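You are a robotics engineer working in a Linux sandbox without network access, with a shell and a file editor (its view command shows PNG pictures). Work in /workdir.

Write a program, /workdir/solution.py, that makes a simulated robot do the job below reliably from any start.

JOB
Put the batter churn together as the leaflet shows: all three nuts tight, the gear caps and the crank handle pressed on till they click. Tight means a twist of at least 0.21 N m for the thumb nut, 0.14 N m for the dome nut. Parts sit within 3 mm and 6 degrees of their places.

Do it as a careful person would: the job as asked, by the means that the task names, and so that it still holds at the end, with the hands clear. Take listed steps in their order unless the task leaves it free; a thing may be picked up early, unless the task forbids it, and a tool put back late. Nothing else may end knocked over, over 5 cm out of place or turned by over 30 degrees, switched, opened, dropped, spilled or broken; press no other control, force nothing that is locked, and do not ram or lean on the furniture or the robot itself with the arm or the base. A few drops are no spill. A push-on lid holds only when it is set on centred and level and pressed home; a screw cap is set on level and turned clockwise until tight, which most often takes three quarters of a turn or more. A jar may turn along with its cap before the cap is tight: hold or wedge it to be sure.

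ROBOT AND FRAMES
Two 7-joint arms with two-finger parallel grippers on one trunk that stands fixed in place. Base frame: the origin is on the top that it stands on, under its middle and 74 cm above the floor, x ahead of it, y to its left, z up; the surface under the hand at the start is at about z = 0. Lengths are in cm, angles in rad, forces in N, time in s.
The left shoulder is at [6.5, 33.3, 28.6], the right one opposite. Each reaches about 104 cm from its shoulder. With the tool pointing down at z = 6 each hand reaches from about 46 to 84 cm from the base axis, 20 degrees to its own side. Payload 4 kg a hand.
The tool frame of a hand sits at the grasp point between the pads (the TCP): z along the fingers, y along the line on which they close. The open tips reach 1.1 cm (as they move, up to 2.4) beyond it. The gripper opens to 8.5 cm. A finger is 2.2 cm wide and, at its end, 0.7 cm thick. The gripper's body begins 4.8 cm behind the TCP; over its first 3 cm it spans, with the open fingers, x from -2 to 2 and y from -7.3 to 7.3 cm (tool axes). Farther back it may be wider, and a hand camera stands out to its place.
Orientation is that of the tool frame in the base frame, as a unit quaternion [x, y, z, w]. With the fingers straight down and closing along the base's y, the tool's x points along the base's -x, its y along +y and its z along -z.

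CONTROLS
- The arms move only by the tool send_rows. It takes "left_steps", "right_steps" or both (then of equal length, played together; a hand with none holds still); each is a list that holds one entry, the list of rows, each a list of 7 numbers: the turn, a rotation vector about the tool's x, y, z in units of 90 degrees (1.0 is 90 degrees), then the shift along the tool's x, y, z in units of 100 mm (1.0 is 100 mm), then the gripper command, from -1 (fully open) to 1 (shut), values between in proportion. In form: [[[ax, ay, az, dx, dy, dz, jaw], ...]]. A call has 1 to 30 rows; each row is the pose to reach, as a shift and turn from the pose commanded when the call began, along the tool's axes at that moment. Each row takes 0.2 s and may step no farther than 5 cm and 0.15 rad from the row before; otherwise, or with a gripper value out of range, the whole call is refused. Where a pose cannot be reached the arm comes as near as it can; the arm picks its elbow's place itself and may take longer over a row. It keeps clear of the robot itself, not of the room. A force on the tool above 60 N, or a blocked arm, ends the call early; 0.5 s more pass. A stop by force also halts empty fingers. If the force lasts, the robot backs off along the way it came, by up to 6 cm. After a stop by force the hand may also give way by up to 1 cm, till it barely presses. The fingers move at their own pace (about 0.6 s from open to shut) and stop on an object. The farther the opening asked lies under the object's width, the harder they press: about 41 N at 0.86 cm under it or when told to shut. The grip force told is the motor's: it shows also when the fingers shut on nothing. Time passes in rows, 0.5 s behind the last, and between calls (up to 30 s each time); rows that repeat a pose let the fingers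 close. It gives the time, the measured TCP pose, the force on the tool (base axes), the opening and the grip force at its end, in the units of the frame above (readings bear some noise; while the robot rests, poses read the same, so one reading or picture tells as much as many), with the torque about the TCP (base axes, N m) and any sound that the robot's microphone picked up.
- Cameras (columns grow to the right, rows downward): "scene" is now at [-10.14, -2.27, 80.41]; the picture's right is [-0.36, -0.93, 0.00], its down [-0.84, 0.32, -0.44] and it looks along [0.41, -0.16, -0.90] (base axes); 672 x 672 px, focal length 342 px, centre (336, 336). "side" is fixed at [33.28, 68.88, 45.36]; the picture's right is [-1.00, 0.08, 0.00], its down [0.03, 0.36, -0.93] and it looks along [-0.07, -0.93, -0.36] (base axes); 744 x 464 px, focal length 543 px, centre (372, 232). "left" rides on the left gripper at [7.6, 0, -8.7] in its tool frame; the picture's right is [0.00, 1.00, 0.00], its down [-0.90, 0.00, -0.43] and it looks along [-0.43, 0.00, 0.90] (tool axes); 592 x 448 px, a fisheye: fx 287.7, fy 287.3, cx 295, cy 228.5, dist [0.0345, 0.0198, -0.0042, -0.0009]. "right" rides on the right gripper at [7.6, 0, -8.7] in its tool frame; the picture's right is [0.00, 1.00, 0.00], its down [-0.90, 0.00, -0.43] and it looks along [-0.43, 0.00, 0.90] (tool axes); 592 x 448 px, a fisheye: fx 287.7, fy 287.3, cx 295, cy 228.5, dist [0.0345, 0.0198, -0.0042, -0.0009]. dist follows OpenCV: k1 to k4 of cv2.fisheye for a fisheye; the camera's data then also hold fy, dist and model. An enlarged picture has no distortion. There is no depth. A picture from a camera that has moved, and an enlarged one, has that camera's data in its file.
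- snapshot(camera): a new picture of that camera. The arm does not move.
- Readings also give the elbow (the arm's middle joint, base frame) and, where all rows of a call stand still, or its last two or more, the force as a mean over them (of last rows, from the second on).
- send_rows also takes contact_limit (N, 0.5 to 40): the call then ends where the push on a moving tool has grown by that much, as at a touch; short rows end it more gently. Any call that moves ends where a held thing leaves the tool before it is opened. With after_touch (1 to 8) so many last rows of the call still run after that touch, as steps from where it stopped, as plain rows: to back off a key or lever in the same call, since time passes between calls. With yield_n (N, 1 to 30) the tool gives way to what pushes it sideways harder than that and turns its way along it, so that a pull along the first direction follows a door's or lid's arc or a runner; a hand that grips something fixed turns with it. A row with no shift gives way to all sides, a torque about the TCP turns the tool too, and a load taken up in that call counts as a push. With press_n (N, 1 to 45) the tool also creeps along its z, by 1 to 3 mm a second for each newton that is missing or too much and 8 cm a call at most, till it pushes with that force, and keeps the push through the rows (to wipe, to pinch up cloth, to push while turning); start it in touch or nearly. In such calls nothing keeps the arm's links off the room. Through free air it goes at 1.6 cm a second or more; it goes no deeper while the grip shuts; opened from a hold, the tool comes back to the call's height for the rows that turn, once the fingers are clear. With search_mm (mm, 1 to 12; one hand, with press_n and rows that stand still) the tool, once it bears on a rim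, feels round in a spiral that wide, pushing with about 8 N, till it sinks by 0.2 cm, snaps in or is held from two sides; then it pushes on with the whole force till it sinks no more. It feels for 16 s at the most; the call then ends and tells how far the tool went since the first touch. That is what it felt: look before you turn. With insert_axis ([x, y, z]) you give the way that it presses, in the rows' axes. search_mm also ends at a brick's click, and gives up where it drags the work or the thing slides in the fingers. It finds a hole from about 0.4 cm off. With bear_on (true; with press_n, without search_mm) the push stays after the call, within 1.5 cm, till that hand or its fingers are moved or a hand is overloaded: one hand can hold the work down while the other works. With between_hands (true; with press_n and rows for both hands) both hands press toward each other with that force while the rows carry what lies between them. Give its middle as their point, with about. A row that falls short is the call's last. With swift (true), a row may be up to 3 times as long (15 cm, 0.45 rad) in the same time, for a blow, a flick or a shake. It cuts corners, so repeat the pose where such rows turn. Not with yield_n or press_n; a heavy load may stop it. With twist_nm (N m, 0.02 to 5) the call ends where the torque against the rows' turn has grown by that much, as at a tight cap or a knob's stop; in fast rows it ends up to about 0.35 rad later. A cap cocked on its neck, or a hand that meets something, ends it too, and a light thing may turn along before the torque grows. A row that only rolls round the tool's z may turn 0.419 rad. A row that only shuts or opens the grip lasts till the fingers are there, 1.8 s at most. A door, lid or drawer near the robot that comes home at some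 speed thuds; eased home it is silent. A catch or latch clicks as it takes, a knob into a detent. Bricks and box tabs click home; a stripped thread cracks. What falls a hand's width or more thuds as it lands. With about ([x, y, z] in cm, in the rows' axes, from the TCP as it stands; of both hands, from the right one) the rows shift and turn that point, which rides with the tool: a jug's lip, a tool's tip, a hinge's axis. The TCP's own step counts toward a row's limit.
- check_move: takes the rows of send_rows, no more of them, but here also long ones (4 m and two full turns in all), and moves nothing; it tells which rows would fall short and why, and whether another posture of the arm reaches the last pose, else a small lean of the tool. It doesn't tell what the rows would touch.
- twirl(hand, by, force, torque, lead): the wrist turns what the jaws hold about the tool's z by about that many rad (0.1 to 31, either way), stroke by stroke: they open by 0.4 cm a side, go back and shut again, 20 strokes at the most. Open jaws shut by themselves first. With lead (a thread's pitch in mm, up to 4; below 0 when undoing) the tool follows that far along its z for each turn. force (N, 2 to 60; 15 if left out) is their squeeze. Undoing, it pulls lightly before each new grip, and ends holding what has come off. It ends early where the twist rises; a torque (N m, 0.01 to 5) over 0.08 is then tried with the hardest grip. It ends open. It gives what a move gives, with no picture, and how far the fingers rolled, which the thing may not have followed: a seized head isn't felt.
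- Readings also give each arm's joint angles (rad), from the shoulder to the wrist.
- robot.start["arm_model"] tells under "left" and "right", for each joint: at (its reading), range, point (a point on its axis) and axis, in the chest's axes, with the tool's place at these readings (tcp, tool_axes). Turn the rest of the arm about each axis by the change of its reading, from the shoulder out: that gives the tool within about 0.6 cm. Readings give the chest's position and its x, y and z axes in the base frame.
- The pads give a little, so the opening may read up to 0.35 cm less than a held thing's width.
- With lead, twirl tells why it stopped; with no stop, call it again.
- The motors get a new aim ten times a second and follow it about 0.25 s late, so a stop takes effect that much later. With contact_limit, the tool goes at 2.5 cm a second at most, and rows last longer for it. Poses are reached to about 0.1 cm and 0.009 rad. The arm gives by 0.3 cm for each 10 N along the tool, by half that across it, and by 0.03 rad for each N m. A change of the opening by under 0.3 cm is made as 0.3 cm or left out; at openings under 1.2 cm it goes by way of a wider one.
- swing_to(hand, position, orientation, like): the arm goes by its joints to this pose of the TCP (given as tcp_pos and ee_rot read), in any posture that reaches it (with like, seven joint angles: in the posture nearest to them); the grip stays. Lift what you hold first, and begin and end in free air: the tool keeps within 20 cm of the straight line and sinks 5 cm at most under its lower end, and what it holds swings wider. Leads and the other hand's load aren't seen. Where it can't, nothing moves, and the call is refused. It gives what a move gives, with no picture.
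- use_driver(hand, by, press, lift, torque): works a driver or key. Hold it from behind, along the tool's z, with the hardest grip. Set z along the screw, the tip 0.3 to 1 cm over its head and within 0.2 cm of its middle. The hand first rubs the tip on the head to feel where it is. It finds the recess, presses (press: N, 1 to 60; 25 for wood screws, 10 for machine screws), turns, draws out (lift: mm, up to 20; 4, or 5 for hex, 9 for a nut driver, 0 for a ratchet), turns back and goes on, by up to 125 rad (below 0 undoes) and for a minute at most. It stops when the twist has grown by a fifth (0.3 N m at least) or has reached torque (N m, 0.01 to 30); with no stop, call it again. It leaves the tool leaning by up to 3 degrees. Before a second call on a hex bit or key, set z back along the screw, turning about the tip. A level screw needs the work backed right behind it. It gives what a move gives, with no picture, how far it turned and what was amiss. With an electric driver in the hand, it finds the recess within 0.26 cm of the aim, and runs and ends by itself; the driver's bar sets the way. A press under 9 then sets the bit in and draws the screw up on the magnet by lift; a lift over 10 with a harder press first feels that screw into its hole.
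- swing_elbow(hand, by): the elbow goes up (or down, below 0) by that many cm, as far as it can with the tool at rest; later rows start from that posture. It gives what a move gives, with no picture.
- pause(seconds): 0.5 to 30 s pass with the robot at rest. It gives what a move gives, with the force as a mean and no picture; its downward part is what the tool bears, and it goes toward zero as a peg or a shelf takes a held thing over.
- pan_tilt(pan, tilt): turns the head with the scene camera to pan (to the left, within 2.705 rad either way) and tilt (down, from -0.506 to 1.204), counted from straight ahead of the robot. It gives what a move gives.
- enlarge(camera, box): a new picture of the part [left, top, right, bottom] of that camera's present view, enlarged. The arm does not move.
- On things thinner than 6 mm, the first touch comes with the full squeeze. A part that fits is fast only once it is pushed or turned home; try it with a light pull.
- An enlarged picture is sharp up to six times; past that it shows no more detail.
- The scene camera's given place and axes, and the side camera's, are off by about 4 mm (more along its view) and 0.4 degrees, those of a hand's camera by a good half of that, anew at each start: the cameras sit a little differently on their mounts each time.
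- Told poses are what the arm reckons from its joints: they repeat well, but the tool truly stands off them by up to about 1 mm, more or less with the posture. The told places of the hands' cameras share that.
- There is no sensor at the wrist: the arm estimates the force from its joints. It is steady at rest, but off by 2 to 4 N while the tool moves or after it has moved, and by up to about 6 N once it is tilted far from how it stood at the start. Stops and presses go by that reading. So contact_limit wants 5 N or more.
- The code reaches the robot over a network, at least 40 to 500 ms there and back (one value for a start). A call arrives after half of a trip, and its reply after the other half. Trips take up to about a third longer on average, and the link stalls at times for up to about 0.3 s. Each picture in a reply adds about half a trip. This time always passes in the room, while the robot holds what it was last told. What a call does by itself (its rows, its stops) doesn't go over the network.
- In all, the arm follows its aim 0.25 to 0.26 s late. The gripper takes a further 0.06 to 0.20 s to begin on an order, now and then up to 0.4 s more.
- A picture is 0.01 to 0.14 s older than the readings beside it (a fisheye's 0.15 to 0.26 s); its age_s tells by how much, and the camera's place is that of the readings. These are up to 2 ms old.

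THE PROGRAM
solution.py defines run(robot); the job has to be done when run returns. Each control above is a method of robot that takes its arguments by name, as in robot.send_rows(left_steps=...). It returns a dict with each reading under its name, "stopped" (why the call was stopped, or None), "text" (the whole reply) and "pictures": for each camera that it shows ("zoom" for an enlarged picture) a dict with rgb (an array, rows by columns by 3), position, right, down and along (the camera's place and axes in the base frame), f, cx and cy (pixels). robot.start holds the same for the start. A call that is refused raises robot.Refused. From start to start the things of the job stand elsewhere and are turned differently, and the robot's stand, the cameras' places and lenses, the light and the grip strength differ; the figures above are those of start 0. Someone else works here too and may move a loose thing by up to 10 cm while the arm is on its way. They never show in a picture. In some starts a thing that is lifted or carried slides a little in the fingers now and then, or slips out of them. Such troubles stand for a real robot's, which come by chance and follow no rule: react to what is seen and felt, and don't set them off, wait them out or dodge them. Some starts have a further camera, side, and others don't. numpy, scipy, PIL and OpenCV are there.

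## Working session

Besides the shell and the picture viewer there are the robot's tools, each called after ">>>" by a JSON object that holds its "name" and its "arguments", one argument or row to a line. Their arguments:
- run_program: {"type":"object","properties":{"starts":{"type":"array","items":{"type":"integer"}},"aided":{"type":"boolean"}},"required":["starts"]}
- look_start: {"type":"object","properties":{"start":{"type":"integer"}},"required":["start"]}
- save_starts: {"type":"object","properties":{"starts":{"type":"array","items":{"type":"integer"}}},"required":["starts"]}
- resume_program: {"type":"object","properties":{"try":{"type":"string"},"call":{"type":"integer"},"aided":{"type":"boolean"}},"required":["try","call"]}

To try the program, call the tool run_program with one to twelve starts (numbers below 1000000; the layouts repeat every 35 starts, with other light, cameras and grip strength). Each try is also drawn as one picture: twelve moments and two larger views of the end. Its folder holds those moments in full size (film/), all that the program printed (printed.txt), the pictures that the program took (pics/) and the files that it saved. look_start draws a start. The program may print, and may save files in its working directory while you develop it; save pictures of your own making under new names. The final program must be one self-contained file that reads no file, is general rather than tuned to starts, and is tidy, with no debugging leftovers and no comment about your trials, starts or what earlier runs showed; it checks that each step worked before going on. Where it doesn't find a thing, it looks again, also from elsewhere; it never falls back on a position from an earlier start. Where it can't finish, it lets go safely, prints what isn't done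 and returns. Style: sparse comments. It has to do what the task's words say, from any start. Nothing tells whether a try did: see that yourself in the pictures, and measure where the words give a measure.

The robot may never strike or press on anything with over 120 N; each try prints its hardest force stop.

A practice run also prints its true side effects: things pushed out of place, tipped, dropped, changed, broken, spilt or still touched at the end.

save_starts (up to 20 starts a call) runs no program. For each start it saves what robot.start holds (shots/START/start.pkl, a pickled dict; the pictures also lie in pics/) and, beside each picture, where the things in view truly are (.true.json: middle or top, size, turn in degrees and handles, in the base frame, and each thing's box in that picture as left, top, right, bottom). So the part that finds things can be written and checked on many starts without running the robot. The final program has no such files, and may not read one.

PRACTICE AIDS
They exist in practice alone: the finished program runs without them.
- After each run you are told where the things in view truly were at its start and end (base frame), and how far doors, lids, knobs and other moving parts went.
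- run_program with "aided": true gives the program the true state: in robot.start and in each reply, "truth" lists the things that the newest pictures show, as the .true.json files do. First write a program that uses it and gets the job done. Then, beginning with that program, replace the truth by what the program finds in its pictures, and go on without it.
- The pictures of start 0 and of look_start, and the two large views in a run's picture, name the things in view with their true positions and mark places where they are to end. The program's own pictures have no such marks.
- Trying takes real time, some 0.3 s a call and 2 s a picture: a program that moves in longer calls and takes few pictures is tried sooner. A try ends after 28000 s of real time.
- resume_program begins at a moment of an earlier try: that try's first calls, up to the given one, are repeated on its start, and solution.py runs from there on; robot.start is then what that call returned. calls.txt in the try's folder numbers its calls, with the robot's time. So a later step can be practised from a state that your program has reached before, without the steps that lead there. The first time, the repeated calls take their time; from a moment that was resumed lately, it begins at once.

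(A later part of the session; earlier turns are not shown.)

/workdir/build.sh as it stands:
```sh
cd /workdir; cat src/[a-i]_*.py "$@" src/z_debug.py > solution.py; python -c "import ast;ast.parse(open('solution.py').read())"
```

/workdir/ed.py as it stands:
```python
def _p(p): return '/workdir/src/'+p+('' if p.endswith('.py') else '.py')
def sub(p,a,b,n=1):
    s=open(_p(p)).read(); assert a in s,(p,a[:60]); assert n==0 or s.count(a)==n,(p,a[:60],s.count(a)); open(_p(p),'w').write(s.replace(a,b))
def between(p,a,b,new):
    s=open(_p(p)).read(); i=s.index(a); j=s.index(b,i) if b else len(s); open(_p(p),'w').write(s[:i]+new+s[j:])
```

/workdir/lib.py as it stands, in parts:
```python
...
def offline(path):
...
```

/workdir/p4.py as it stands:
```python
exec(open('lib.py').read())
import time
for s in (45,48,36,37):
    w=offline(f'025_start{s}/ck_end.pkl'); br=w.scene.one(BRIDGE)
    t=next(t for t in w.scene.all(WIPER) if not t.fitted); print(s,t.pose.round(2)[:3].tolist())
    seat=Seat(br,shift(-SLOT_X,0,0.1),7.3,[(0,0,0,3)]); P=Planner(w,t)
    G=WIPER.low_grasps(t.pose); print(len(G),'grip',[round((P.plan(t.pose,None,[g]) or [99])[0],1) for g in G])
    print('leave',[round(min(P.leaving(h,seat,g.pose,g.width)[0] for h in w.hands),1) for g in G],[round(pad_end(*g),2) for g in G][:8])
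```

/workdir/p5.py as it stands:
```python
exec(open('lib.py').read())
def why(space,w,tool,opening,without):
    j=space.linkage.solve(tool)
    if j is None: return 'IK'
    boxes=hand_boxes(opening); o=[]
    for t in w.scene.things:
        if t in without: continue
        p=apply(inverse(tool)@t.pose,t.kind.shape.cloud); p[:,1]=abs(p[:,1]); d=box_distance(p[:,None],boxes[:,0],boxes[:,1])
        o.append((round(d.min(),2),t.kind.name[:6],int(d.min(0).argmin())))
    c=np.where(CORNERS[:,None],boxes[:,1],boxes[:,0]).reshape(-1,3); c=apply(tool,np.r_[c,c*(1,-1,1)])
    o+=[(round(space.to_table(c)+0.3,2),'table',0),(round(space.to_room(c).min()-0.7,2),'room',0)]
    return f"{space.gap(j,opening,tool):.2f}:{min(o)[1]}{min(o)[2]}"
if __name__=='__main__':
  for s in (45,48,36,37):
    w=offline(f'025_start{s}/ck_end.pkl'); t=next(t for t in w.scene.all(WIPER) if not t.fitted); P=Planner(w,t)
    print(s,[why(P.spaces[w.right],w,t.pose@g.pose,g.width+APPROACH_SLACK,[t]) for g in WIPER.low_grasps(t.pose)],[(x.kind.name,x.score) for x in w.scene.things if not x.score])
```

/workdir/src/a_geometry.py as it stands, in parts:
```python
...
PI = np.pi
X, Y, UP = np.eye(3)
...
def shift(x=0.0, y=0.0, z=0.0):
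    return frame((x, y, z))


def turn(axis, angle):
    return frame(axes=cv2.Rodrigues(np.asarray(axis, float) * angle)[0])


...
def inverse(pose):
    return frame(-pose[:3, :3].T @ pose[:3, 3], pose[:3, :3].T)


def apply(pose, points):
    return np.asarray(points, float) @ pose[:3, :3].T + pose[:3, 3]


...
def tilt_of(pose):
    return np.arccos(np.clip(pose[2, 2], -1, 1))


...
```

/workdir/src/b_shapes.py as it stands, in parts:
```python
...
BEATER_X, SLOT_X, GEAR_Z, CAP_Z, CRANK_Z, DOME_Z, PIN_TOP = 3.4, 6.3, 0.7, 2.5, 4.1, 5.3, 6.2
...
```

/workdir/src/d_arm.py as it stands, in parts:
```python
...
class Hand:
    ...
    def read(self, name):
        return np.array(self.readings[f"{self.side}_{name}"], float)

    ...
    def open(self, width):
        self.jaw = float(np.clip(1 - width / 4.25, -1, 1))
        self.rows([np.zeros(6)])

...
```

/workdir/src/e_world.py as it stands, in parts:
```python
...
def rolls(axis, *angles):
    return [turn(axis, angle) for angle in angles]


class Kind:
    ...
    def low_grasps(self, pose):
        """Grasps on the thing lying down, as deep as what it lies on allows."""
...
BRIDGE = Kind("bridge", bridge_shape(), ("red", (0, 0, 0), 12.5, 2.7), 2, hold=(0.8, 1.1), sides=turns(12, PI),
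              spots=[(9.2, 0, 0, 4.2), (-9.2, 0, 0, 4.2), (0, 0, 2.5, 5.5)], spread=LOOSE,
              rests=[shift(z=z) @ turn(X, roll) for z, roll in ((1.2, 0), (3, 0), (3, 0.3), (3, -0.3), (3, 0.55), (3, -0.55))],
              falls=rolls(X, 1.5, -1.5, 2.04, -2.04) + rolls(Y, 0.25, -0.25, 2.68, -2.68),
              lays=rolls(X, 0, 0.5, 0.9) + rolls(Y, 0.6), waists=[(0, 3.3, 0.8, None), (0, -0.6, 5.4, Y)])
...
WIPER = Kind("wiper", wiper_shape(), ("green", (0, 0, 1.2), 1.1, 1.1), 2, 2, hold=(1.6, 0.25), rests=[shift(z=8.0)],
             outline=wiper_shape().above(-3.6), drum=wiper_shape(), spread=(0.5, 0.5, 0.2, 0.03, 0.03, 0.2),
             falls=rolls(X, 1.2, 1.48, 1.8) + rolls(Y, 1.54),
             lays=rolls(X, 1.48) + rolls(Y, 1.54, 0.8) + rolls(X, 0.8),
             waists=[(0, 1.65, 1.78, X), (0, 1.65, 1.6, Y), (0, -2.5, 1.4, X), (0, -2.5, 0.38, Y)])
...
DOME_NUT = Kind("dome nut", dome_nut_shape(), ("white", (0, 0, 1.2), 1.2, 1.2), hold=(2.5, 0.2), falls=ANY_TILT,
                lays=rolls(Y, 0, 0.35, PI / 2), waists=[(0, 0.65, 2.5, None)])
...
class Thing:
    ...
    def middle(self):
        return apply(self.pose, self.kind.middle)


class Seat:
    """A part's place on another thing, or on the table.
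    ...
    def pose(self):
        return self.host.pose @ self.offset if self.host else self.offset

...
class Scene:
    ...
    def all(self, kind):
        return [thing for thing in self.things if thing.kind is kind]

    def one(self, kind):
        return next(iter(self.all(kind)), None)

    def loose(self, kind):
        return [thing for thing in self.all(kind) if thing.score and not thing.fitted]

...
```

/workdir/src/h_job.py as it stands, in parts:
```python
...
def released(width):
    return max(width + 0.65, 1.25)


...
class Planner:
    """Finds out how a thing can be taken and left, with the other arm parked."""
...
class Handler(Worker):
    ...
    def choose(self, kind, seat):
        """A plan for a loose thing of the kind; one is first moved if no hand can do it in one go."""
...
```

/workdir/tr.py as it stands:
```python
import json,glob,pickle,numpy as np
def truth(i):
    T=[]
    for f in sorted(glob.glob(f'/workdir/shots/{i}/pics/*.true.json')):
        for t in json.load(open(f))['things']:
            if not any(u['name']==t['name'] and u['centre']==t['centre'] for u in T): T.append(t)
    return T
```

```bash
cd /workdir && python p4.py; python p5.py; for s in 45 48 36 37 41; do grep -h "TRUTH.*wiper" runs/025_start$s/log.txt | tail -1; done
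```

```text
45 [[-0.03, 1.0, -0.01, 46.61], [0.0, -0.01, -1.0, -73.36], [-1.0, -0.03, -0.0, 0.79]]
32 grip [99, 99, 99, 99, 99, 99, 99, 99, 99, 99, 99, 99, 99, 99, 99, 99, 99, np.float64(2.9), 99, np.float64(4.7), 99, 99, 99, 99, np.float64(3.2), 99, np.float64(3.4), 99, 99, 99, 99, 99]
leave [inf, inf, inf, inf, inf, inf, inf, inf, inf, inf, inf, inf, inf, inf, inf, inf, inf, inf, inf, inf, inf, inf, inf, inf, inf, inf, inf, inf, inf, inf, inf, inf] [np.float64(0.55), np.float64(0.96), np.float64(0.28), np.float64(1.24), np.float64(0.24), np.float64(1.47), np.float64(0.29), np.float64(1.65)]
48 [[0.98, 0.0, 0.18, 40.46], [0.18, 0.08, -0.98, -19.32], [-0.02, 1.0, 0.07, 0.57]]
32 grip [99, 99, 99, 99, 99, 99, 99, 99, 99, 99, 99, 99, 99, 99, 99, 99, 99, 99, 99, 99, 99, 99, 99, 99, 99, 99, 99, 99, 99, 99, 99, 99]
leave [inf, inf, inf, inf, np.float64(3.1), inf, np.float64(2.5), inf, inf, np.float64(2.6), inf, np.float64(2.3), inf, np.float64(1.8), inf, np.float64(1.2), inf, inf, inf, inf, inf, inf, inf, inf, inf, inf, inf, inf, inf, inf, inf, inf] [np.float64(0.5), np.float64(0.9), np.float64(0.28), np.float64(1.19), np.float64(0.28), np.float64(1.42), np.float64(0.36), np.float64(1.59)]
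36 [[-0.04, 0.19, 0.98, 29.81], [0.0, 0.98, -0.19, -13.16], [-1.0, -0.01, -0.04, 0.99]]
32 grip [99, 99, 99, 99, 99, 99, 99, 99, 99, 99, 99, 99, 99, 99, 99, 99, np.float64(2.3), np.float64(3.1), np.float64(3.3), np.float64(4.0), 99, 99, 99, 99, np.float64(3.3), np.float64(4.6), np.float64(3.5), np.float64(6.8), np.float64(3.9), np.float64(7.4), 99, 99]
leave [inf, inf, inf, inf, inf, inf, inf, inf, inf, inf, inf, inf, inf, inf, inf, inf, inf, inf, inf, inf, inf, inf, inf, inf, inf, inf, inf, inf, inf, inf, inf, inf] [np.float64(0.58), np.float64(0.99), np.float64(0.28), np.float64(1.27), np.float64(0.22), np.float64(1.5), np.float64(0.26), np.float64(1.68)]
37 [[-0.94, -0.03, -0.34, 41.51], [-0.34, 0.07, 0.94, -26.02], [-0.0, 1.0, -0.08, 1.29]]
32 grip [99, 99, 99, 99, 99, 99, 99, 99, 99, 99, 99, 99, 99, 99, 99, 99, 99, 99, 99, 99, 99, 99, 99, 99, 99, 99, 99, 99, 99, 99, 99, 99]
leave [inf, inf, inf, inf, inf, inf, inf, inf, inf, np.float64(3.3), inf, np.float64(2.6), inf, np.float64(2.6), inf, np.float64(2.2), inf, inf, inf, inf, inf, inf, inf, inf, inf, inf, inf, inf, inf, inf, inf, inf] [np.float64(0.61), np.float64(1.01), np.float64(0.28), np.float64(1.29), np.float64(0.2), np.float64(1.52), np.float64(0.23), np.float64(1.7)]
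45 ['-7.33:room0', '-3.65:room0', '-14.01:room0', '-0.49:room0', 'IK', '-0.39:rack5', 'IK', '-0.88:rack5', '-3.43:room0', '-14.01:room0', '-0.19:room0', 'IK', '-0.19:rack6', 'IK', '-0.80:rack6', 'IK', '-3.18:room0', '0.34:table0', '-9.86:room0', '0.28:rack2', '-17.09:room0', '-0.41:rack5', 'IK', 'IK', '0.34:table0', '-9.86:room0', '0.34:table0', '-17.09:room0', '-0.15:rack6', 'IK', '-0.73:rack6', 'IK'] []
48 ['-0.18:rack1', '-0.38:rack1', '-0.36:rack1', '-0.59:rack2', '-0.56:rack2', '-0.78:rack2', '-1.20:rack2', '-2.64:rack2', '-0.18:rack1', '-0.36:rack1', '-0.38:rack1', '-0.56:rack2', '-0.59:rack2', 'IK', '-0.78:rack2', 'IK', '-0.36:tray0', '-0.36:tray0', '-0.46:rack1', '-0.51:rack2', '-0.72:rack2', '-0.73:rack2', '-0.81:rack2', '-3.98:rack2', '-0.36:tray0', '-0.46:rack1', '-0.36:tray0', '-0.72:rack2', '-0.51:rack2', 'IK', '-0.83:bowl7', 'IK'] []
36 ['-0.41:dome n1', 'IK', '-0.37:dome n0', 'IK', '-0.50:dome n1', 'IK', '-0.61:dome n1', 'IK', '-0.41:dome n1', '-0.37:dome n0', '-0.37:dome n0', 'IK', 'IK', 'IK', 'IK', 'IK', '0.33:table0', 'IK', '0.29:gear c1', 'IK', '-0.11:rack6', 'IK', '-0.79:rack6', '-1.82:small 2', '0.33:table0', '0.29:gear c1', 'IK', 'IK', 'IK', 'IK', 'IK', 'IK'] []
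37 ['-0.71:rack1', '-0.70:rack1', '-0.71:rack1', '-0.60:rack1', '-0.61:rack1', '-2.23:rack1', '-0.74:rack2', 'IK', '-0.71:rack1', '-0.71:rack1', '-0.70:rack1', '-0.61:rack1', '-0.60:rack1', 'IK', '-2.23:rack6', 'IK', '-0.51:rack1', '-0.50:rack1', '-0.60:rack1', '-1.42:rack1', '-0.60:rack1', '-6.14:rack2', '-0.70:rack2', '-9.11:rack2', '-0.51:rack1', '-0.60:rack1', '-0.50:rack1', '-0.60:rack1', '-1.42:rack1', 'IK', '-6.14:rack2', 'IK'] []
TRUTH 327 bowl wiper [44.0, -58.3, 5.3] -80.0 0 -> [44.0, -58.3, 5.3] -82.0 0
TRUTH 304 bowl wiper [45.1, -21.1, 7.7] -173.0 88 -> [39.9, -16.6, 0.6] 10.0 85
TRUTH 373 bowl wiper [20.6, 9.4, 9.0] 88.0 6 -> [20.6, 9.2, 8.9] 88.0 0
TRUTH-MISS wiper [ 47.  -30.5   0.7] 0.34 err [ 4.91 -2.15  0.14] tilt 88/85 yaw -99/16.0
TRUTH 329 bowl wiper [40.3, -28.0, 5.3] -80.0 0 -> [40.3, -28.0, 5.3] -78.0 0
```

```bash
cd /workdir && cat > p6.py <<'E'
exec(open('p5.py').read().split("if __name__")[0])
w=offline(f'025_start36/ck_end.pkl'); br=w.scene.one(BRIDGE); t=next(t for t in w.scene.all(WIPER) if not t.fitted); P=Planner(w,t)
print([(x.kind.name,x.middle.round(1).tolist()) for x in w.scene.things if x.fitted])
for sx in (1,-1):
  seat=Seat(br,shift(sx*SLOT_X,0,0.1),7.3,[(0,0,0,3)])
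  for g in WIPER.low_grasps(t.pose)[:8]:
    print(sx,round(PI-tilt_of(g.pose),2),[why(P.spaces[h],w,seat.pose@tw@g.pose,released(g.width),[t]) for h in w.hands for tw in WIPER.symmetries])
E
python p6.py
```

```text
[('foot', [21.0, 15.6, 6.2]), ('thumb nut', [20.4, 4.8, 12.0]), ('bowl', [21.0, 15.6, 5.2]), ('bridge', [20.8, 15.6, 13.9]), ('thumb nut', [21.1, 26.3, 12.0]), ('wiper', [20.6, 9.2, 8.8])]
1 1.61 ['IK', 'IK', 'IK', 'IK']
1 1.96 ['-5.07:bridge7', 'IK', 'IK', 'IK']
1 1.26 ['IK', 'IK', 'IK', 'IK']
1 2.21 ['-5.55:foot7', 'IK', 'IK', 'IK']
1 1.01 ['IK', 'IK', 'IK', 'IK']
1 2.41 ['IK', 'IK', 'IK', 'IK']
1 0.81 ['IK', 'IK', 'IK', 'IK']
1 2.56 ['IK', 'IK', 'IK', 'IK']
-1 1.61 ['IK', 'IK', 'IK', 'IK']
-1 1.96 ['-0.82:bridge2', 'IK', 'IK', 'IK']
-1 1.26 ['IK', 'IK', 'IK', '-0.90:wiper5']
-1 2.21 ['-0.87:foot5', 'IK', 'IK', 'IK']
-1 1.01 ['IK', 'IK', 'IK', '-0.34:bridge3']
-1 2.41 ['-1.08:foot3', 'IK', 'IK', 'IK']
-1 0.81 ['IK', 'IK', 'IK', '-0.34:bridge3']
-1 2.56 ['IK', 'IK', 'IK', 'IK']
```

```bash
cd /workdir && cat > e10.py <<'E'
from ed import *
sub('e_world','lays=rolls(X, 1.48) + rolls(Y, 1.54, 0.8) + rolls(X, 0.8),','lays=[turn(X, 1.48) @ roll for roll in rolls(UP, 0, 0.6, -0.6)],')
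E
python e10.py; cat > p7.py <<'E'
exec(open('lib.py').read())
import time,sys
def dbg(*a): print('  ',*a)
class Done(Exception): pass
def stop(*a): raise Done
Handler.take=Handler.sight=stop
for s in sys.argv[1:]:
    w=offline(f'025_start{s}/ck_end.pkl'); br=w.scene.one(BRIDGE); t0=time.time()
    used=[np.sign(apply(inverse(br.pose),t.middle)[0]) for t in w.scene.all(WIPER) if t.fitted]
    seat=Seat(br,shift((-1 if used else 1)*SLOT_X,0,0.1),7.3,[(0,0,0,3)]); kind=WIPER
    if s=='41': kind=DOME_NUT; seat=Seat(br,shift(0,0,DOME_Z+.6),0.35,[(0,0,0,3)])
    print(s,[(t.middle,round(t.score,2),round(tilt_of(t.pose),2)) for t in w.scene.loose(kind)])
    try: p=w.choose(kind,seat); print('direct',p.cost)
    except Done: pass
    except Trouble as e: print(e)
    print('  t',round(time.time()-t0))
E
(python p7.py 45 48 41 > o1.txt 2>&1 & python p7.py 36 37 > o2.txt 2>&1; wait; cat o1.txt o2.txt)
```

```text
45 [(array([ 46.64, -70.69,   0.8 ]), np.float64(0.07), np.float64(1.58))]
   ===== stage wiper right 7.92 4.42 w 0.38 lean 0.35 lay 1.48 [ 46.64 -70.69   0.8 ] [51.    8.66  2.05]
  t 7
48 [(array([ 39.98, -16.7 ,   0.37]), np.float64(0.07), np.float64(1.5))]
   ===== drag wiper right [ 40.67 -20.5    1.52] [-0.  -4.5  0. ] 0 0
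  t 0
41 [(array([ 55.69, -28.16,   1.45]), np.float64(0.57), np.float64(1.11))]
direct 2.5707443799681373
  t 0
36 [(array([ 27.19, -12.64,   1.11]), np.float64(0.06), np.float64(1.61))]
   ===== stage wiper right 8.26 4.15 w 0.38 lean 0.35 lay 1.48 [ 27.19 -12.64   1.11] [ 55.12 -19.12   2.05]
  t 7
37 [(array([ 42.41, -28.53,   1.5 ]), np.float64(0.23), np.float64(1.65))]
   ===== drag wiper right [ 41.11 -24.89   2.08] [-3.18 -3.18  0.  ] 0 0.1
  t 0
```

```bash
cd /workdir && sh build.sh && cat ev.sh fl.sh
```

```text
# events only
for r in "$@"; do echo "== $r"; grep -v '^  small\|^  large\|^vantage\|#settle' /workdir/runs/$r/log.txt | awk '/^=====/{h=$0; next} /^TRUTH|^SLIDE|^TROUBLE|REFUSED|thud|leant|crack|left the|^retrack|^searched|Error|^  File|^real/{ if(h!=""){print h; h=""}; print}' | grep -v '^TRUTH [0-9]* \(thumb\|dome\) nut \[\([^,]*, [^,]*\),.*-> \[\2,' | sed 's/  */ /g; s/\[ /[/g; s/ \]/]/g' | cut -c1-${W:-150}; done
# fl.sh RUN PATTERN N
awk -v p="$2" '$0~p{b=1} b&&/^=====|^TROUBLE|^ FOUND|^TRUTH|^far|^near|^grip|^held|^LEFT|^SLIDE|^seat|^lowered|^searched|^confirm|^drag/' /workdir/runs/$1/log.txt | sed 's/  */ /g; s/\[ /[/g; s/ grip \[.*//; s/\b0\././g; s/, /,/g' | cut -c1-${W:-120} | head -$3
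```

>>> {"name": "run_program", "arguments": {
  "starts": [70,73,75,78,79,84,86,87,89,81,74,83],
  "aided": true
}}

```text
start 70: the program ran to its end; ended at 2103 s after 789 calls; force stops 0; side effects: none; picture: runs/026_start70/film.png
truly, at the start (base frame, cm): churn foot middle [26.6, -16.4, 6.3], turned 82.0 degrees; steel mixing bowl middle [46.1, 12.8, 3.8], turned -68.0 degrees; churn bridge middle [18.4, 11.5, 4.1], turned -150.0 degrees; wire beater middle [44.0, -14.0, 1.8], turned 98.0 degrees; bowl wiper middle [44.5, -54.1, 5.3], turned -88.0 degrees; small gear middle [26.2, -43.6, 1.3], turned -105.0 degrees; wire beater middle [43.2, -28.0, 1.8], turned 133.0 degrees; bowl wiper middle [44.7, -59.6, 5.3], turned -88.0 degrees; small gear middle [24.7, -49.0, 1.3], turned -105.0 degrees; large gear middle [31.3, -56.8, 2.7], turned -105.0 degrees; crank arm middle [26.8, -64.9, 1.7], turned -105.0 degrees; gear cap middle [31.3, -44.9, 1.1], turned -105.0 degrees; thumb nut middle [23.3, -54.4, 1.0], turned -105.0 degrees; gear cap middle [30.0, -49.8, 1.1], turned -105.0 degrees; thumb nut middle [21.8, -60.0, 1.0], turned -105.0 degrees; crank handle middle [20.4, -65.5, 2.2], turned -105.0 degrees
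truly, at the end (base frame, cm): churn foot middle [26.6, -16.4, 6.3], turned 82.0 degrees; steel mixing bowl middle [26.6, -16.3, 5.2], turned -114.0 degrees; churn bridge middle [26.7, -16.4, 13.9], turned 82.0 degrees; wire beater middle [27.2, -13.0, 8.5], turned -7.0 degrees; bowl wiper middle [27.6, -10.1, 8.9], turned 82.0 degrees; small gear middle [27.2, -13.0, 13.0], turned 82.0 degrees; wire beater middle [26.2, -19.7, 8.5], turned 88.0 degrees; bowl wiper middle [25.9, -22.7, 8.9], turned 82.0 degrees; small gear middle [26.2, -19.7, 13.0], turned -1.0 degrees; large gear middle [26.7, -16.4, 14.4], turned 22.0 degrees; crank arm middle [24.2, -17.4, 16.6], turned -158.0 degrees; gear cap middle [27.2, -13.0, 14.6], turned -21.0 degrees; thumb nut middle [25.1, -27.1, 12.0], turned -47.0 degrees; gear cap middle [26.2, -19.7, 14.6], turned -81.0 degrees; thumb nut middle [28.1, -5.7, 12.0], turned -19.0 degrees; crank handle middle [21.2, -18.7, 18.1], turned 8.0 degrees
Trouble: the large gear has slipped out of the fingers
The churn is assembled.

start 73: the program ran to its end; ended at 2171 s after 852 calls; force stops 0; side effects: none; picture: runs/026_start73/film.png
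truly, at the start (base frame, cm): churn foot middle [35.7, -18.8, 6.3], turned -122.0 degrees; steel mixing bowl middle [46.2, 13.1, 3.8], turned 100.0 degrees; churn bridge middle [17.4, 13.5, 4.1], turned -50.0 degrees; wire beater middle [46.4, -40.7, 6.6], turned -90.0 degrees; bowl wiper middle [46.4, -54.0, 5.3], turned -90.0 degrees; small gear middle [21.9, -45.8, 1.3], turned -74.0 degrees; wire beater middle [60.1, -56.1, 1.6], turned 175.0 degrees; bowl wiper middle [46.4, -59.5, 5.3], turned -90.0 degrees; small gear middle [23.5, -51.2, 1.3], turned -74.0 degrees; large gear middle [33.1, -54.6, 2.7], turned -74.0 degrees; crank arm middle [33.3, -63.8, 1.7], turned -74.0 degrees; gear cap middle [27.0, -44.4, 1.1], turned -74.0 degrees; thumb nut middle [25.0, -56.6, 1.0], turned -74.0 degrees; gear cap middle [28.4, -49.2, 1.1], turned -74.0 degrees; thumb nut middle [26.6, -62.2, 1.0], turned -74.0 degrees; crank handle middle [28.1, -67.6, 2.2], turned -74.0 degrees
truly, at the end (base frame, cm): churn foot middle [35.7, -18.8, 6.3], turned -122.0 degrees; steel mixing bowl middle [35.7, -18.8, 5.2], turned 112.0 degrees; churn bridge middle [35.7, -18.9, 13.9], turned -123.0 degrees; wire beater middle [37.6, -16.1, 8.5], turned -33.0 degrees; bowl wiper middle [32.3, -24.2, 8.9], turned 58.0 degrees; small gear middle [33.8, -21.8, 13.0], turned -1.0 degrees; wire beater middle [33.8, -21.8, 8.5], turned 88.0 degrees; bowl wiper middle [39.1, -13.6, 8.9], turned 58.0 degrees; small gear middle [37.6, -16.1, 13.0], turned -33.0 degrees; large gear middle [35.7, -18.8, 14.4], turned 57.0 degrees; crank arm middle [37.2, -16.7, 16.7], turned 55.0 degrees; gear cap middle [37.6, -16.1, 14.6], turned -93.0 degrees; thumb nut middle [29.9, -28.0, 12.0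], turned -56.0 degrees; gear cap middle [33.8, -21.8, 14.6], turned 33.0 degrees; thumb nut middle [41.5, -9.7, 12.0], turned -45.0 degrees; crank handle middle [39.1, -14.0, 18.1], turned 26.0 degrees
Trouble: the bowl is not where it was
Trouble: the bowl is not where it was
The churn is assembled.

start 75: the program ran to its end; ended at 2143 s after 825 calls; force stops 0; side effects: none; picture: runs/026_start75/film.png
truly, at the start (base frame, cm): churn foot middle [26.7, -17.1, 6.3], turned 115.0 degrees; steel mixing bowl middle [42.2, 17.9, 3.8], turned 44.0 degrees; churn bridge middle [16.3, 17.2, 5.0], turned -95.0 degrees; wire beater middle [56.3, -55.2, 1.6], turned -161.0 degrees; bowl wiper middle [42.0, -54.7, 5.3], turned -93.0 degrees; small gear middle [22.8, -38.0, 1.3], turned -87.0 degrees; wire beater middle [2.5, -61.8, 1.6], turned -161.0 degrees; bowl wiper middle [41.7, -60.2, 5.3], turned -93.0 degrees; small gear middle [23.1, -43.6, 1.3], turned -87.0 degrees; large gear middle [31.6, -49.1, 2.7], turned -87.0 degrees; crank arm middle [29.8, -58.1, 1.7], turned -87.0 degrees; gear cap middle [28.1, -37.8, 1.1], turned -87.0 degrees; thumb nut middle [23.3, -49.2, 1.0], turned -87.0 degrees; gear cap middle [28.3, -42.8, 1.1], turned -87.0 degrees; thumb nut middle [23.6, -55.0, 1.0], turned -87.0 degrees; crank handle middle [23.9, -60.6, 2.2], turned -87.0 degrees
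truly, at the end (base frame, cm): churn foot middle [26.7, -17.1, 6.3], turned 115.0 degrees; steel mixing bowl middle [26.7, -17.0, 5.2], turned -13.0 degrees; churn bridge middle [26.7, -17.1, 13.9], turned -65.0 degrees; wire beater middle [28.2, -20.2, 8.5], turned -111.0 degrees; bowl wiper middle [29.4, -22.8, 8.9], turned 114.0 degrees; small gear middle [25.3, -14.1, 13.0], turned -20.0 degrees; wire beater middle [25.3, -14.0, 8.5], turned -110.0 degrees; bowl wiper middle [24.1, -11.3, 8.9], turned 115.0 degrees; small gear middle [28.3, -20.2, 13.0], turned -111.0 degrees; large gear middle [26.7, -17.1, 14.4], turned -66.0 degrees; crank arm middle [25.7, -14.7, 16.7], turned 112.0 degrees; gear cap middle [25.3, -14.0, 14.6], turned -66.0 degrees; thumb nut middle [31.3, -26.9, 12.0], turned -90.0 degrees; gear cap middle [28.2, -20.2, 14.6], turned -34.0 degrees; thumb nut middle [22.2, -7.3, 12.0], turned -15.0 degrees; crank handle middle [24.5, -11.6, 18.1], turned 32.0 degrees
Trouble: the gear cap is not rightly in the fingers
The churn is assembled.

start 78: the program ran to its end; ended at 1803 s after 697 calls; force stops 0; side effects: none; picture: runs/026_start78/film.png
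truly, at the start (base frame, cm): churn foot middle [27.1, 14.3, 6.3], turned -96.0 degrees; steel mixing bowl middle [41.3, 45.6, 3.8], turned 86.0 degrees; churn bridge middle [16.9, 53.7, 5.3], turned -79.0 degrees; wire beater middle [41.4, -39.3, 1.6], turned -134.0 degrees; bowl wiper middle [41.9, -18.6, 5.3], turned -87.0 degrees; small gear middle [22.6, -5.0, 1.3], turned -90.0 degrees; wire beater middle [55.1, -19.4, 1.6], turned -10.0 degrees; bowl wiper middle [42.2, -24.1, 5.3], turned -87.0 degrees; small gear middle [22.6, -10.6, 1.3], turned -90.0 degrees; large gear middle [30.9, -16.5, 2.7], turned -90.0 degrees; crank arm middle [28.6, -25.4, 1.7], turned -90.0 degrees; gear cap middle [27.9, -5.0, 1.1], turned -90.0 degrees; thumb nut middle [22.6, -16.2, 1.0], turned -90.0 degrees; gear cap middle [27.9, -10.0, 1.1], turned -90.0 degrees; thumb nut middle [22.6, -22.0, 1.0], turned -90.0 degrees; crank handle middle [22.6, -27.6, 2.2], turned -90.0 degrees
truly, at the end (base frame, cm): churn foot middle [27.1, 14.3, 6.3], turned -96.0 degrees; steel mixing bowl middle [27.0, 14.2, 5.2], turned 4.0 degrees; churn bridge middle [27.1, 14.3, 13.9], turned 83.0 degrees; wire beater middle [26.7, 10.8, 8.5], turned 128.0 degrees; bowl wiper middle [26.3, 8.0, 8.9], turned -96.0 degrees; small gear middle [27.4, 17.6, 13.0], turned -158.0 degrees; wire beater middle [27.4, 17.6, 8.5], turned -158.0 degrees; bowl wiper middle [27.8, 20.5, 8.9], turned -97.0 degrees; small gear middle [26.6, 10.8, 13.0], turned -52.0 degrees; large gear middle [27.1, 14.2, 14.4], turned -7.0 degrees; crank arm middle [26.8, 11.6, 16.7], turned -98.0 degrees; gear cap middle [27.4, 17.6, 14.6], turned -97.0 degrees; thumb nut middle [25.8, 3.6, 12.0], turned -123.0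 degrees; gear cap middle [26.7, 10.8, 14.6], turned -95.0 degrees; thumb nut middle [28.3, 25.0, 12.0], turned -47.0 degrees; crank handle middle [26.3, 8.3, 18.1], turned -93.0 degrees
Trouble: the bridge has moved
The churn is assembled.

start 79: the program ran to its end; ended at 2107 s after 826 calls; force stops 0; side effects: none; picture: runs/026_start79/film.png
truly, at the start (base frame, cm): churn foot middle [30.1, -18.8, 6.3], turned -98.0 degrees; steel mixing bowl middle [42.9, 6.8, 3.8], turned -88.0 degrees; churn bridge middle [17.0, 14.5, 4.8], turned -106.0 degrees; wire beater middle [48.3, -33.1, 1.6], turned -142.0 degrees; bowl wiper middle [41.1, -55.8, 5.3], turned -72.0 degrees; small gear middle [17.7, -40.4, 1.3], turned -88.0 degrees; wire beater middle [55.0, -47.8, 1.8], turned -93.0 degrees; bowl wiper middle [42.8, -61.1, 5.3], turned -72.0 degrees; small gear middle [17.9, -46.0, 1.3], turned -88.0 degrees; large gear middle [26.4, -51.6, 2.7], turned -88.0 degrees; crank arm middle [24.3, -60.6, 1.7], turned -88.0 degrees; gear cap middle [23.0, -40.2, 1.1], turned -88.0 degrees; thumb nut middle [18.0, -51.6, 1.0], turned -88.0 degrees; gear cap middle [23.1, -45.2, 1.1], turned -88.0 degrees; thumb nut middle [18.2, -57.4, 1.0], turned -88.0 degrees; crank handle middle [18.4, -63.0, 2.2], turned -88.0 degrees
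truly, at the end (base frame, cm): churn foot middle [30.1, -18.7, 6.3], turned -98.0 degrees; steel mixing bowl middle [30.1, -18.7, 5.2], turned -122.0 degrees; churn bridge middle [30.1, -18.7, 13.9], turned -98.0 degrees; wire beater middle [30.6, -15.4, 8.5], turned 52.0 degrees; bowl wiper middle [29.4, -25.0, 8.9], turned 82.0 degrees; small gear middle [30.6, -15.4, 13.0], turned -38.0 degrees; wire beater middle [29.7, -22.1, 8.5], turned 144.0 degrees; bowl wiper middle [31.0, -12.4, 8.9], turned 81.0 degrees; small gear middle [29.7, -22.1, 13.0], turned -127.0 degrees; large gear middle [30.1, -18.7, 14.4], turned -98.0 degrees; crank arm middle [30.5, -16.0, 16.7], turned 82.0 degrees; gear cap middle [30.6, -15.4, 14.6], turned -90.0 degrees; thumb nut middle [28.7, -29.5, 12.0], turned -32.0 degrees; gear cap middle [29.7, -22.1, 14.6], turned -108.0 degrees; thumb nut middle [31.5, -8.0, 12.0], turned -5.0 degrees; crank handle middle [30.9, -12.7, 18.1], turned 50.0 degrees
Trouble: the wiper is not where it was
Trouble: the beater is not where it was
The churn is assembled.

start 84: the program ran to its end; ended at 43 s after 5 calls; force stops 0; side effects: none; picture: runs/026_start84/film.png
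truly, at the start (base frame, cm): churn foot middle [30.0, 16.4, 6.3], turned 175.0 degrees; steel mixing bowl middle [38.2, 38.5, 3.8], turned -87.0 degrees; churn bridge middle [18.1, 49.3, 4.4], turned -121.0 degrees; wire beater middle [20.8, -0.2, 1.6], turned -129.0 degrees; bowl wiper middle [44.0, -26.8, 5.3], turned -95.0 degrees; small gear middle [25.4, -8.5, 1.3], turned -89.0 degrees; wire beater middle [59.0, -22.0, 1.6], turned -7.0 degrees; bowl wiper middle [43.5, -32.2, 5.3], turned -95.0 degrees; small gear middle [25.5, -14.1, 1.3], turned -89.0 degrees; large gear middle [33.9, -20.0, 2.7], turned -89.0 degrees; crank arm middle [31.6, -28.9, 1.7], turned -89.0 degrees; gear cap middle [30.7, -8.5, 1.1], turned -89.0 degrees; thumb nut middle [25.6, -19.7, 1.0], turned -89.0 degrees; gear cap middle [30.8, -13.5, 1.1], turned -89.0 degrees; thumb nut middle [25.6, -25.5, 1.0], turned -89.0 degrees; crank handle middle [25.7, -31.1, 2.2], turned -89.0 degrees
truly, at the end (base frame, cm): churn foot middle [30.0, 16.4, 6.3], turned 175.0 degrees; steel mixing bowl middle [38.2, 38.5, 3.8], turned -87.0 degrees; churn bridge middle [18.1, 49.3, 4.4], turned -121.0 degrees; wire beater middle [20.8, -0.2, 1.6], turned -129.0 degrees; bowl wiper middle [44.0, -26.8, 5.3], turned -95.0 degrees; small gear middle [25.4, -8.5, 1.3], turned -89.0 degrees; wire beater middle [59.0, -22.0, 1.6], turned -7.0 degrees; bowl wiper middle [43.5, -32.2, 5.3], turned -95.0 degrees; small gear middle [25.5, -14.1, 1.3], turned -89.0 degrees; large gear middle [33.9, -20.0, 2.7], turned -89.0 degrees; crank arm middle [31.6, -28.9, 1.7], turned -89.0 degrees; gear cap middle [30.7, -8.5, 1.1], turned -89.0 degrees; thumb nut middle [25.6, -19.7, 1.0], turned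 -89.0 degrees; gear cap middle [30.8, -13.5, 1.1], turned -89.0 degrees; thumb nut middle [25.6, -25.5, 1.0], turned -89.0 degrees; crank handle middle [25.7, -31.1, 2.2], turned -89.0 degrees
Trouble: there is no free way for the arm
Trouble: there is no free way for the arm
Trouble: there is no free way for the arm
Trouble: there is no free way for the arm
Trouble: there is no free way for the arm
Trouble: there is no free way for the arm
Trouble: there is no free way for the arm
Trouble: there is no free way for the arm
Trouble: there is no free way for the arm
Trouble: there is no free way for the arm
Trouble: there is no free way for the arm
Trouble: there is no free way for the arm
Stopped, as it went wrong 12 times. Not done: foot, bowl, bridge, thumb nuts, wipers, beaters, small gears, gear caps, large gear, crank arm, dome nut, crank handle.
Trouble: there is no free way for the arm
Trouble: there is no free way for the arm
Trouble: there is no free way for the arm
Trouble: there is no free way for the arm
Trouble: there is no free way for the arm
Trouble: there is no free way for the arm
Trouble: there is no free way for the arm
Trouble: there is no free way for the arm
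Trouble: there is no free way for the arm
Trouble: there is no free way for the arm
Trouble: there is no free way for the arm
Trouble: there is no free way for the arm
The hands could not be parked.

start 86: the program ran to its end; ended at 2237 s after 788 calls; force stops 0; side effects: none; picture: runs/026_start86/film.png
truly, at the start (base frame, cm): churn foot middle [42.6, -11.4, 6.3], turned -84.0 degrees; steel mixing bowl middle [38.0, 18.2, 3.8], turned 31.0 degrees; churn bridge middle [12.4, 1.4, 4.7], turned 108.0 degrees; wire beater middle [26.2, -25.4, 1.8], turned 169.0 degrees; bowl wiper middle [45.4, -49.7, 5.3], turned -90.0 degrees; small gear middle [23.0, -38.6, 1.3], turned -83.0 degrees; wire beater middle [66.1, -47.0, 1.6], turned 171.0 degrees; bowl wiper middle [45.4, -55.2, 5.3], turned -90.0 degrees; small gear middle [23.7, -44.2, 1.3], turned -83.0 degrees; large gear middle [32.7, -49.0, 2.7], turned -83.0 degrees; crank arm middle [31.6, -58.1, 1.7], turned -83.0 degrees; gear cap middle [28.2, -38.0, 1.1], turned -83.0 degrees; thumb nut middle [24.4, -49.8, 1.0], turned -83.0 degrees; gear cap middle [28.9, -42.9, 1.1], turned -83.0 degrees; thumb nut middle [25.2, -55.5, 1.0], turned -83.0 degrees; crank handle middle [25.9, -61.1, 2.2], turned -83.0 degrees
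truly, at the end (base frame, cm): churn foot middle [42.6, -11.4, 6.3], turned -84.0 degrees; steel mixing bowl middle [42.7, -11.4, 5.2], turned 9.0 degrees; churn bridge middle [42.7, -11.4, 13.9], turned -84.0 degrees; wire beater middle [43.1, -14.8, 8.5], turned 95.0 degrees; bowl wiper middle [41.9, -5.1, 8.9], turned 97.0 degrees; small gear middle [43.1, -14.8, 13.0], turned -86.0 degrees; wire beater middle [42.3, -8.1, 8.5], turned 7.0 degrees; bowl wiper middle [43.4, -17.7, 8.9], turned 96.0 degrees; small gear middle [42.3, -8.1, 13.0], turned 8.0 degrees; large gear middle [42.6, -11.4, 14.4], turned -84.0 degrees; crank arm middle [42.4, -8.8, 16.7], turned 95.0 degrees; gear cap middle [43.1, -14.8, 14.6], turned -57.0 degrees; thumb nut middle [41.4, -0.7, 12.0], turned -35.0 degrees; gear cap middle [42.3, -8.1, 14.6], turned -46.0 degrees; thumb nut middle [43.8, -22.1, 12.0], turned -66.0 degrees; crank handle middle [42.1, -5.5, 18.1], turned 23.0 degrees
Trouble: the thumb nut is not where it was
The churn is assembled.

start 87: the program ran to its end; ended at 1883 s after 735 calls; force stops 0; side effects: none; picture: runs/026_start87/film.png
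truly, at the start (base frame, cm): churn foot middle [31.8, 9.5, 6.3], turned -84.0 degrees; steel mixing bowl middle [41.8, 36.5, 3.8], turned -92.0 degrees; churn bridge middle [21.4, 46.2, 4.4], turned -103.0 degrees; wire beater middle [46.7, 0.0, 1.8], turned 133.0 degrees; bowl wiper middle [43.9, -28.3, 5.3], turned -96.0 degrees; small gear middle [16.6, -14.8, 1.3], turned -72.0 degrees; wire beater middle [65.3, -22.6, 1.6], turned -39.0 degrees; bowl wiper middle [43.3, -33.8, 5.3], turned -96.0 degrees; small gear middle [18.3, -20.2, 1.3], turned -72.0 degrees; large gear middle [28.0, -23.2, 2.7], turned -72.0 degrees; crank arm middle [28.6, -32.4, 1.7], turned -72.0 degrees; gear cap middle [21.6, -13.2, 1.1], turned -72.0 degrees; thumb nut middle [20.1, -25.5, 1.0], turned -72.0 degrees; gear cap middle [23.2, -17.9, 1.1], turned -72.0 degrees; thumb nut middle [21.9, -31.0, 1.0], turned -72.0 degrees; crank handle middle [23.6, -36.3, 2.2], turned -72.0 degrees
truly, at the end (base frame, cm): churn foot middle [31.8, 9.5, 6.3], turned -84.0 degrees; steel mixing bowl middle [31.7, 9.6, 5.2], turned -157.0 degrees; churn bridge middle [31.9, 9.5, 13.9], turned -84.0 degrees; wire beater middle [32.3, 6.1, 8.5], turned -83.0 degrees; bowl wiper middle [31.2, 15.7, 8.9], turned -84.0 degrees; small gear middle [32.3, 6.1, 13.0], turned -84.0 degrees; wire beater middle [31.5, 12.9, 8.5], turned 53.0 degrees; bowl wiper middle [32.6, 3.2, 8.9], turned -86.0 degrees; small gear middle [31.6, 12.9, 13.0], turned -127.0 degrees; large gear middle [31.8, 9.6, 14.4], turned -84.0 degrees; crank arm middle [32.1, 6.9, 16.6], turned -84.0 degrees; gear cap middle [31.5, 12.9, 14.6], turned -48.0 degrees; thumb nut middle [30.6, 20.3, 12.0], turned 10.0 degrees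; gear cap middle [32.3, 6.1, 14.6], turned -48.0 degrees; thumb nut middle [33.0, -1.2, 12.0], turned -110.0 degrees; crank handle middle [32.5, 3.6, 18.1], turned -66.0 degrees
The churn is assembled.

start 89: the program ran to its end; ended at 2420 s after 904 calls; force stops 0; side effects: none; picture: runs/026_start89/film.png
truly, at the start (base frame, cm): churn foot middle [23.6, -17.8, 6.3], turned 173.0 degrees; steel mixing bowl middle [33.7, 6.9, 3.8], turned -103.0 degrees; churn bridge middle [12.2, 12.2, 4.6], turned -107.0 degrees; wire beater middle [49.2, -70.2, 1.6], turned -41.0 degrees; bowl wiper middle [46.4, -54.0, 5.3], turned -90.0 degrees; small gear middle [26.3, -42.6, 1.3], turned -107.0 degrees; wire beater middle [58.3, -54.1, 1.6], turned 42.0 degrees; bowl wiper middle [46.4, -59.5, 5.3], turned -90.0 degrees; small gear middle [24.6, -47.9, 1.3], turned -107.0 degrees; large gear middle [30.8, -56.0, 2.7], turned -107.0 degrees; crank arm middle [26.0, -63.8, 1.7], turned -107.0 degrees; gear cap middle [31.4, -44.2, 1.1], turned -107.0 degrees; thumb nut middle [23.0, -53.3, 1.0], turned -107.0 degrees; gear cap middle [29.9, -48.9, 1.1], turned -107.0 degrees; thumb nut middle [21.2, -58.8, 1.0], turned -107.0 degrees; crank handle middle [19.6, -64.2, 2.2], turned -107.0 degrees
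truly, at the end (base frame, cm): churn foot middle [23.6, -17.8, 6.3], turned 173.0 degrees; steel mixing bowl middle [23.5, -17.8, 5.2], turned -146.0 degrees; churn bridge middle [23.6, -17.7, 13.9], turned 174.0 degrees; wire beater middle [20.2, -17.3, 8.5], turned 38.0 degrees; bowl wiper middle [17.3, -17.0, 8.9], turned -6.0 degrees; small gear middle [20.2, -17.3, 13.0], turned -52.0 degrees; wire beater middle [27.0, -18.1, 8.5], turned -141.0 degrees; bowl wiper middle [29.9, -18.5, 8.9], turned -7.0 degrees; small gear middle [27.1, -18.1, 13.0], turned -51.0 degrees; large gear middle [23.6, -17.7, 14.4], turned -7.0 degrees; crank arm middle [26.2, -18.1, 16.6], turned -8.0 degrees; gear cap middle [27.0, -18.1, 14.6], turned -53.0 degrees; thumb nut middle [34.3, -19.0, 12.0], turned -45.0 degrees; gear cap middle [20.2, -17.3, 14.6], turned 5.0 degrees; thumb nut middle [12.8, -16.5, 12.0], turned 13.0 degrees; crank handle middle [29.5, -18.5, 18.1], turned -16.0 degrees
Trouble: the gear cap is not where it was
Trouble: the dome nut is not where it was
The churn is assembled.

start 81: the program ran to its end; ended at 3042 s after 1014 calls; force stops 2, the hardest at 78 N; side effects: none; picture: runs/026_start81/film.png
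truly, at the start (base frame, cm): churn foot middle [25.2, 15.5, 6.3], turned -94.0 degrees; steel mixing bowl middle [34.5, 52.9, 3.8], turned -116.0 degrees; churn bridge middle [16.1, 46.3, 5.3], turned -86.0 degrees; wire beater middle [51.0, -22.9, 1.6], turned 149.0 degrees; bowl wiper middle [40.3, -14.0, 5.3], turned -83.0 degrees; small gear middle [18.9, -4.4, 1.3], turned -86.0 degrees; wire beater middle [27.8, -39.7, 1.6], turned 118.0 degrees; bowl wiper middle [41.0, -19.5, 5.3], turned -83.0 degrees; small gear middle [19.2, -10.0, 1.3], turned -86.0 degrees; large gear middle [27.9, -15.4, 2.7], turned -86.0 degrees; crank arm middle [26.1, -24.4, 1.7], turned -86.0 degrees; gear cap middle [24.2, -4.1, 1.1], turned -86.0 degrees; thumb nut middle [19.6, -15.6, 1.0], turned -86.0 degrees; gear cap middle [24.5, -9.1, 1.1], turned -86.0 degrees; thumb nut middle [19.9, -21.4, 1.0], turned -86.0 degrees; crank handle middle [20.3, -27.0, 2.2], turned -86.0 degrees
truly, at the end (base frame, cm): churn foot middle [25.2, 15.5, 6.3], turned -94.0 degrees; steel mixing bowl middle [25.3, 15.5, 5.2], turned 155.0 degrees; churn bridge middle [25.2, 15.5, 13.9], turned -94.0 degrees; wire beater middle [25.5, 18.9, 8.5], turned -95.0 degrees; bowl wiper middle [25.7, 21.8, 8.9], turned -93.0 degrees; small gear middle [18.9, -4.4, 1.3], turned -86.0 degrees; wire beater middle [28.6, 17.6, 11.9], turned -120.0 degrees; bowl wiper middle [24.8, 9.1, 8.9], turned -94.0 degrees; small gear middle [19.2, -10.0, 1.3], turned -86.0 degrees; large gear middle [27.9, -15.4, 2.7], turned -86.0 degrees; crank arm middle [26.1, -24.4, 1.7], turned -86.0 degrees; gear cap middle [24.2, -4.1, 1.1], turned -86.0 degrees; thumb nut middle [25.9, 26.3, 12.0], turned -90.0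 degrees; gear cap middle [24.5, -9.1, 1.1], turned -86.0 degrees; thumb nut middle [24.5, 4.7, 12.0], turned -122.0 degrees; crank handle middle [20.3, -27.0, 2.2], turned -86.0 degrees
Trouble: the beater cannot be brought over its place
Trouble: the beater does not sit in its place
Trouble: the beater is not where it was
Trouble: the beater does not go home
Trouble: the beater does not go home
Trouble: the hand was stopped on its way
Trouble: the hand was stopped on its way
Trouble: the beater does not go home
Trouble: the beater does not go home
Trouble: the beater has slipped out of the fingers
Trouble: the beater is not where it was
Trouble: the beater is not where it was
Stopped, as it went wrong 12 times. Not done: beaters, small gears, gear caps, large gear, crank arm, dome nut, crank handle.

start 74: the program ran to its end; ended at 2121 s after 769 calls; force stops 0; side effects: none; picture: runs/026_start74/film.png
truly, at the start (base frame, cm): churn foot middle [26.5, 6.7, 6.3], turned 11.0 degrees; steel mixing bowl middle [44.6, 44.7, 3.8], turned -69.0 degrees; churn bridge middle [21.1, 33.0, 3.7], turned 88.0 degrees; wire beater middle [48.1, 22.8, 1.8], turned 127.0 degrees; bowl wiper middle [45.3, -29.3, 5.3], turned -90.0 degrees; small gear middle [24.7, -13.0, 1.3], turned -102.0 degrees; wire beater middle [59.9, -21.6, 1.6], turned 161.0 degrees; bowl wiper middle [45.3, -34.8, 5.3], turned -90.0 degrees; small gear middle [23.5, -18.4, 1.3], turned -102.0 degrees; large gear middle [30.5, -25.9, 2.7], turned -102.0 degrees; crank arm middle [26.4, -34.2, 1.7], turned -102.0 degrees; gear cap middle [29.9, -14.0, 1.1], turned -102.0 degrees; thumb nut middle [22.4, -23.9, 1.0], turned -102.0 degrees; gear cap middle [28.8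, -18.9, 1.1], turned -102.0 degrees; thumb nut middle [21.2, -29.6, 1.0], turned -102.0 degrees; crank handle middle [20.1, -35.1, 2.2], turned -102.0 degrees
truly, at the end (base frame, cm): churn foot middle [26.5, 6.7, 6.3], turned 11.0 degrees; steel mixing bowl middle [26.4, 6.6, 5.2], turned -134.0 degrees; churn bridge middle [26.5, 6.7, 13.9], turned 11.0 degrees; wire beater middle [23.3, 6.1, 8.5], turned 56.0 degrees; bowl wiper middle [32.7, 7.8, 8.9], turned -169.0 degrees; small gear middle [29.9, 7.3, 13.0], turned -114.0 degrees; wire beater middle [29.9, 7.3, 8.5], turned -24.0 degrees; bowl wiper middle [20.4, 5.6, 8.9], turned 11.0 degrees; small gear middle [23.3, 6.1, 13.0], turned -34.0 degrees; large gear middle [26.5, 6.7, 14.4], turned 11.0 degrees; crank arm middle [23.9, 6.1, 16.7], turned -169.0 degrees; gear cap middle [29.9, 7.3, 14.6], turned -111.0 degrees; thumb nut middle [37.1, 8.7, 12.0], turned -80.0 degrees; gear cap middle [23.3, 6.1, 14.6], turned -75.0 degrees; thumb nut middle [15.9, 4.7, 12.0], turned -117.0 degrees; crank handle middle [20.7, 5.5, 18.1], turned -132.0 degrees
Trouble: there is no free way for the arm
Trouble: there is no free way for the arm
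Trouble: there is no free way for the arm
Trouble: there is no free way for the arm
Trouble: there is no free way for the arm
Trouble: there is no free way for the arm
Trouble: there is no free way for the arm
Trouble: there is no free way for the arm
Trouble: there is no free way for the arm
Trouble: there is no free way for the arm
The churn is assembled.

start 83: the program ran to its end; ended at 1930 s after 764 calls; force stops 0; side effects: none; picture: runs/026_start83/film.png
truly, at the start (base frame, cm): churn foot middle [36.8, 7.4, 6.3], turned 174.0 degrees; steel mixing bowl middle [42.4, 44.8, 3.8], turned -77.0 degrees; churn bridge middle [19.5, 34.6, 4.4], turned 63.0 degrees; wire beater middle [44.0, -42.2, 1.6], turned -104.0 degrees; bowl wiper middle [45.4, -21.4, 5.3], turned -93.0 degrees; small gear middle [25.5, -6.9, 1.3], turned -91.0 degrees; wire beater middle [60.5, -19.8, 1.7], turned -49.0 degrees; bowl wiper middle [45.1, -26.8, 5.3], turned -93.0 degrees; small gear middle [25.3, -12.5, 1.3], turned -91.0 degrees; large gear middle [33.5, -18.6, 2.7], turned -91.0 degrees; crank arm middle [31.0, -27.5, 1.7], turned -91.0 degrees; gear cap middle [30.8, -7.1, 1.1], turned -91.0 degrees; thumb nut middle [25.2, -18.1, 1.0], turned -91.0 degrees; gear cap middle [30.7, -12.1, 1.1], turned -91.0 degrees; thumb nut middle [25.1, -23.9, 1.0], turned -91.0 degrees; crank handle middle [25.0, -29.5, 2.2], turned -91.0 degrees
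truly, at the end (base frame, cm): churn foot middle [36.8, 7.4, 6.3], turned 174.0 degrees; steel mixing bowl middle [36.7, 7.4, 5.2], turned -143.0 degrees; churn bridge middle [36.9, 7.4, 13.9], turned 174.0 degrees; wire beater middle [33.4, 7.8, 8.5], turned 39.0 degrees; bowl wiper middle [43.2, 6.7, 8.9], turned -6.0 degrees; small gear middle [40.3, 7.1, 13.0], turned -5.0 degrees; wire beater middle [40.3, 7.0, 8.5], turned 85.0 degrees; bowl wiper middle [30.5, 8.0, 8.9], turned 174.0 degrees; small gear middle [33.4, 7.7, 13.0], turned -51.0 degrees; large gear middle [36.9, 7.4, 14.4], turned -96.0 degrees; crank arm middle [34.2, 7.6, 16.7], turned 174.0 degrees; gear cap middle [33.4, 7.8, 14.6], turned -66.0 degrees; thumb nut middle [26.0, 8.5, 12.0], turned -119.0 degrees; gear cap middle [40.3, 7.0, 14.6], turned -48.0 degrees; thumb nut middle [47.5, 6.4, 12.0], turned -106.0 degrees; crank handle middle [30.9, 7.9, 18.1], turned -82.0 degrees
Trouble: the large gear is not where it was
The churn is assembled.
```

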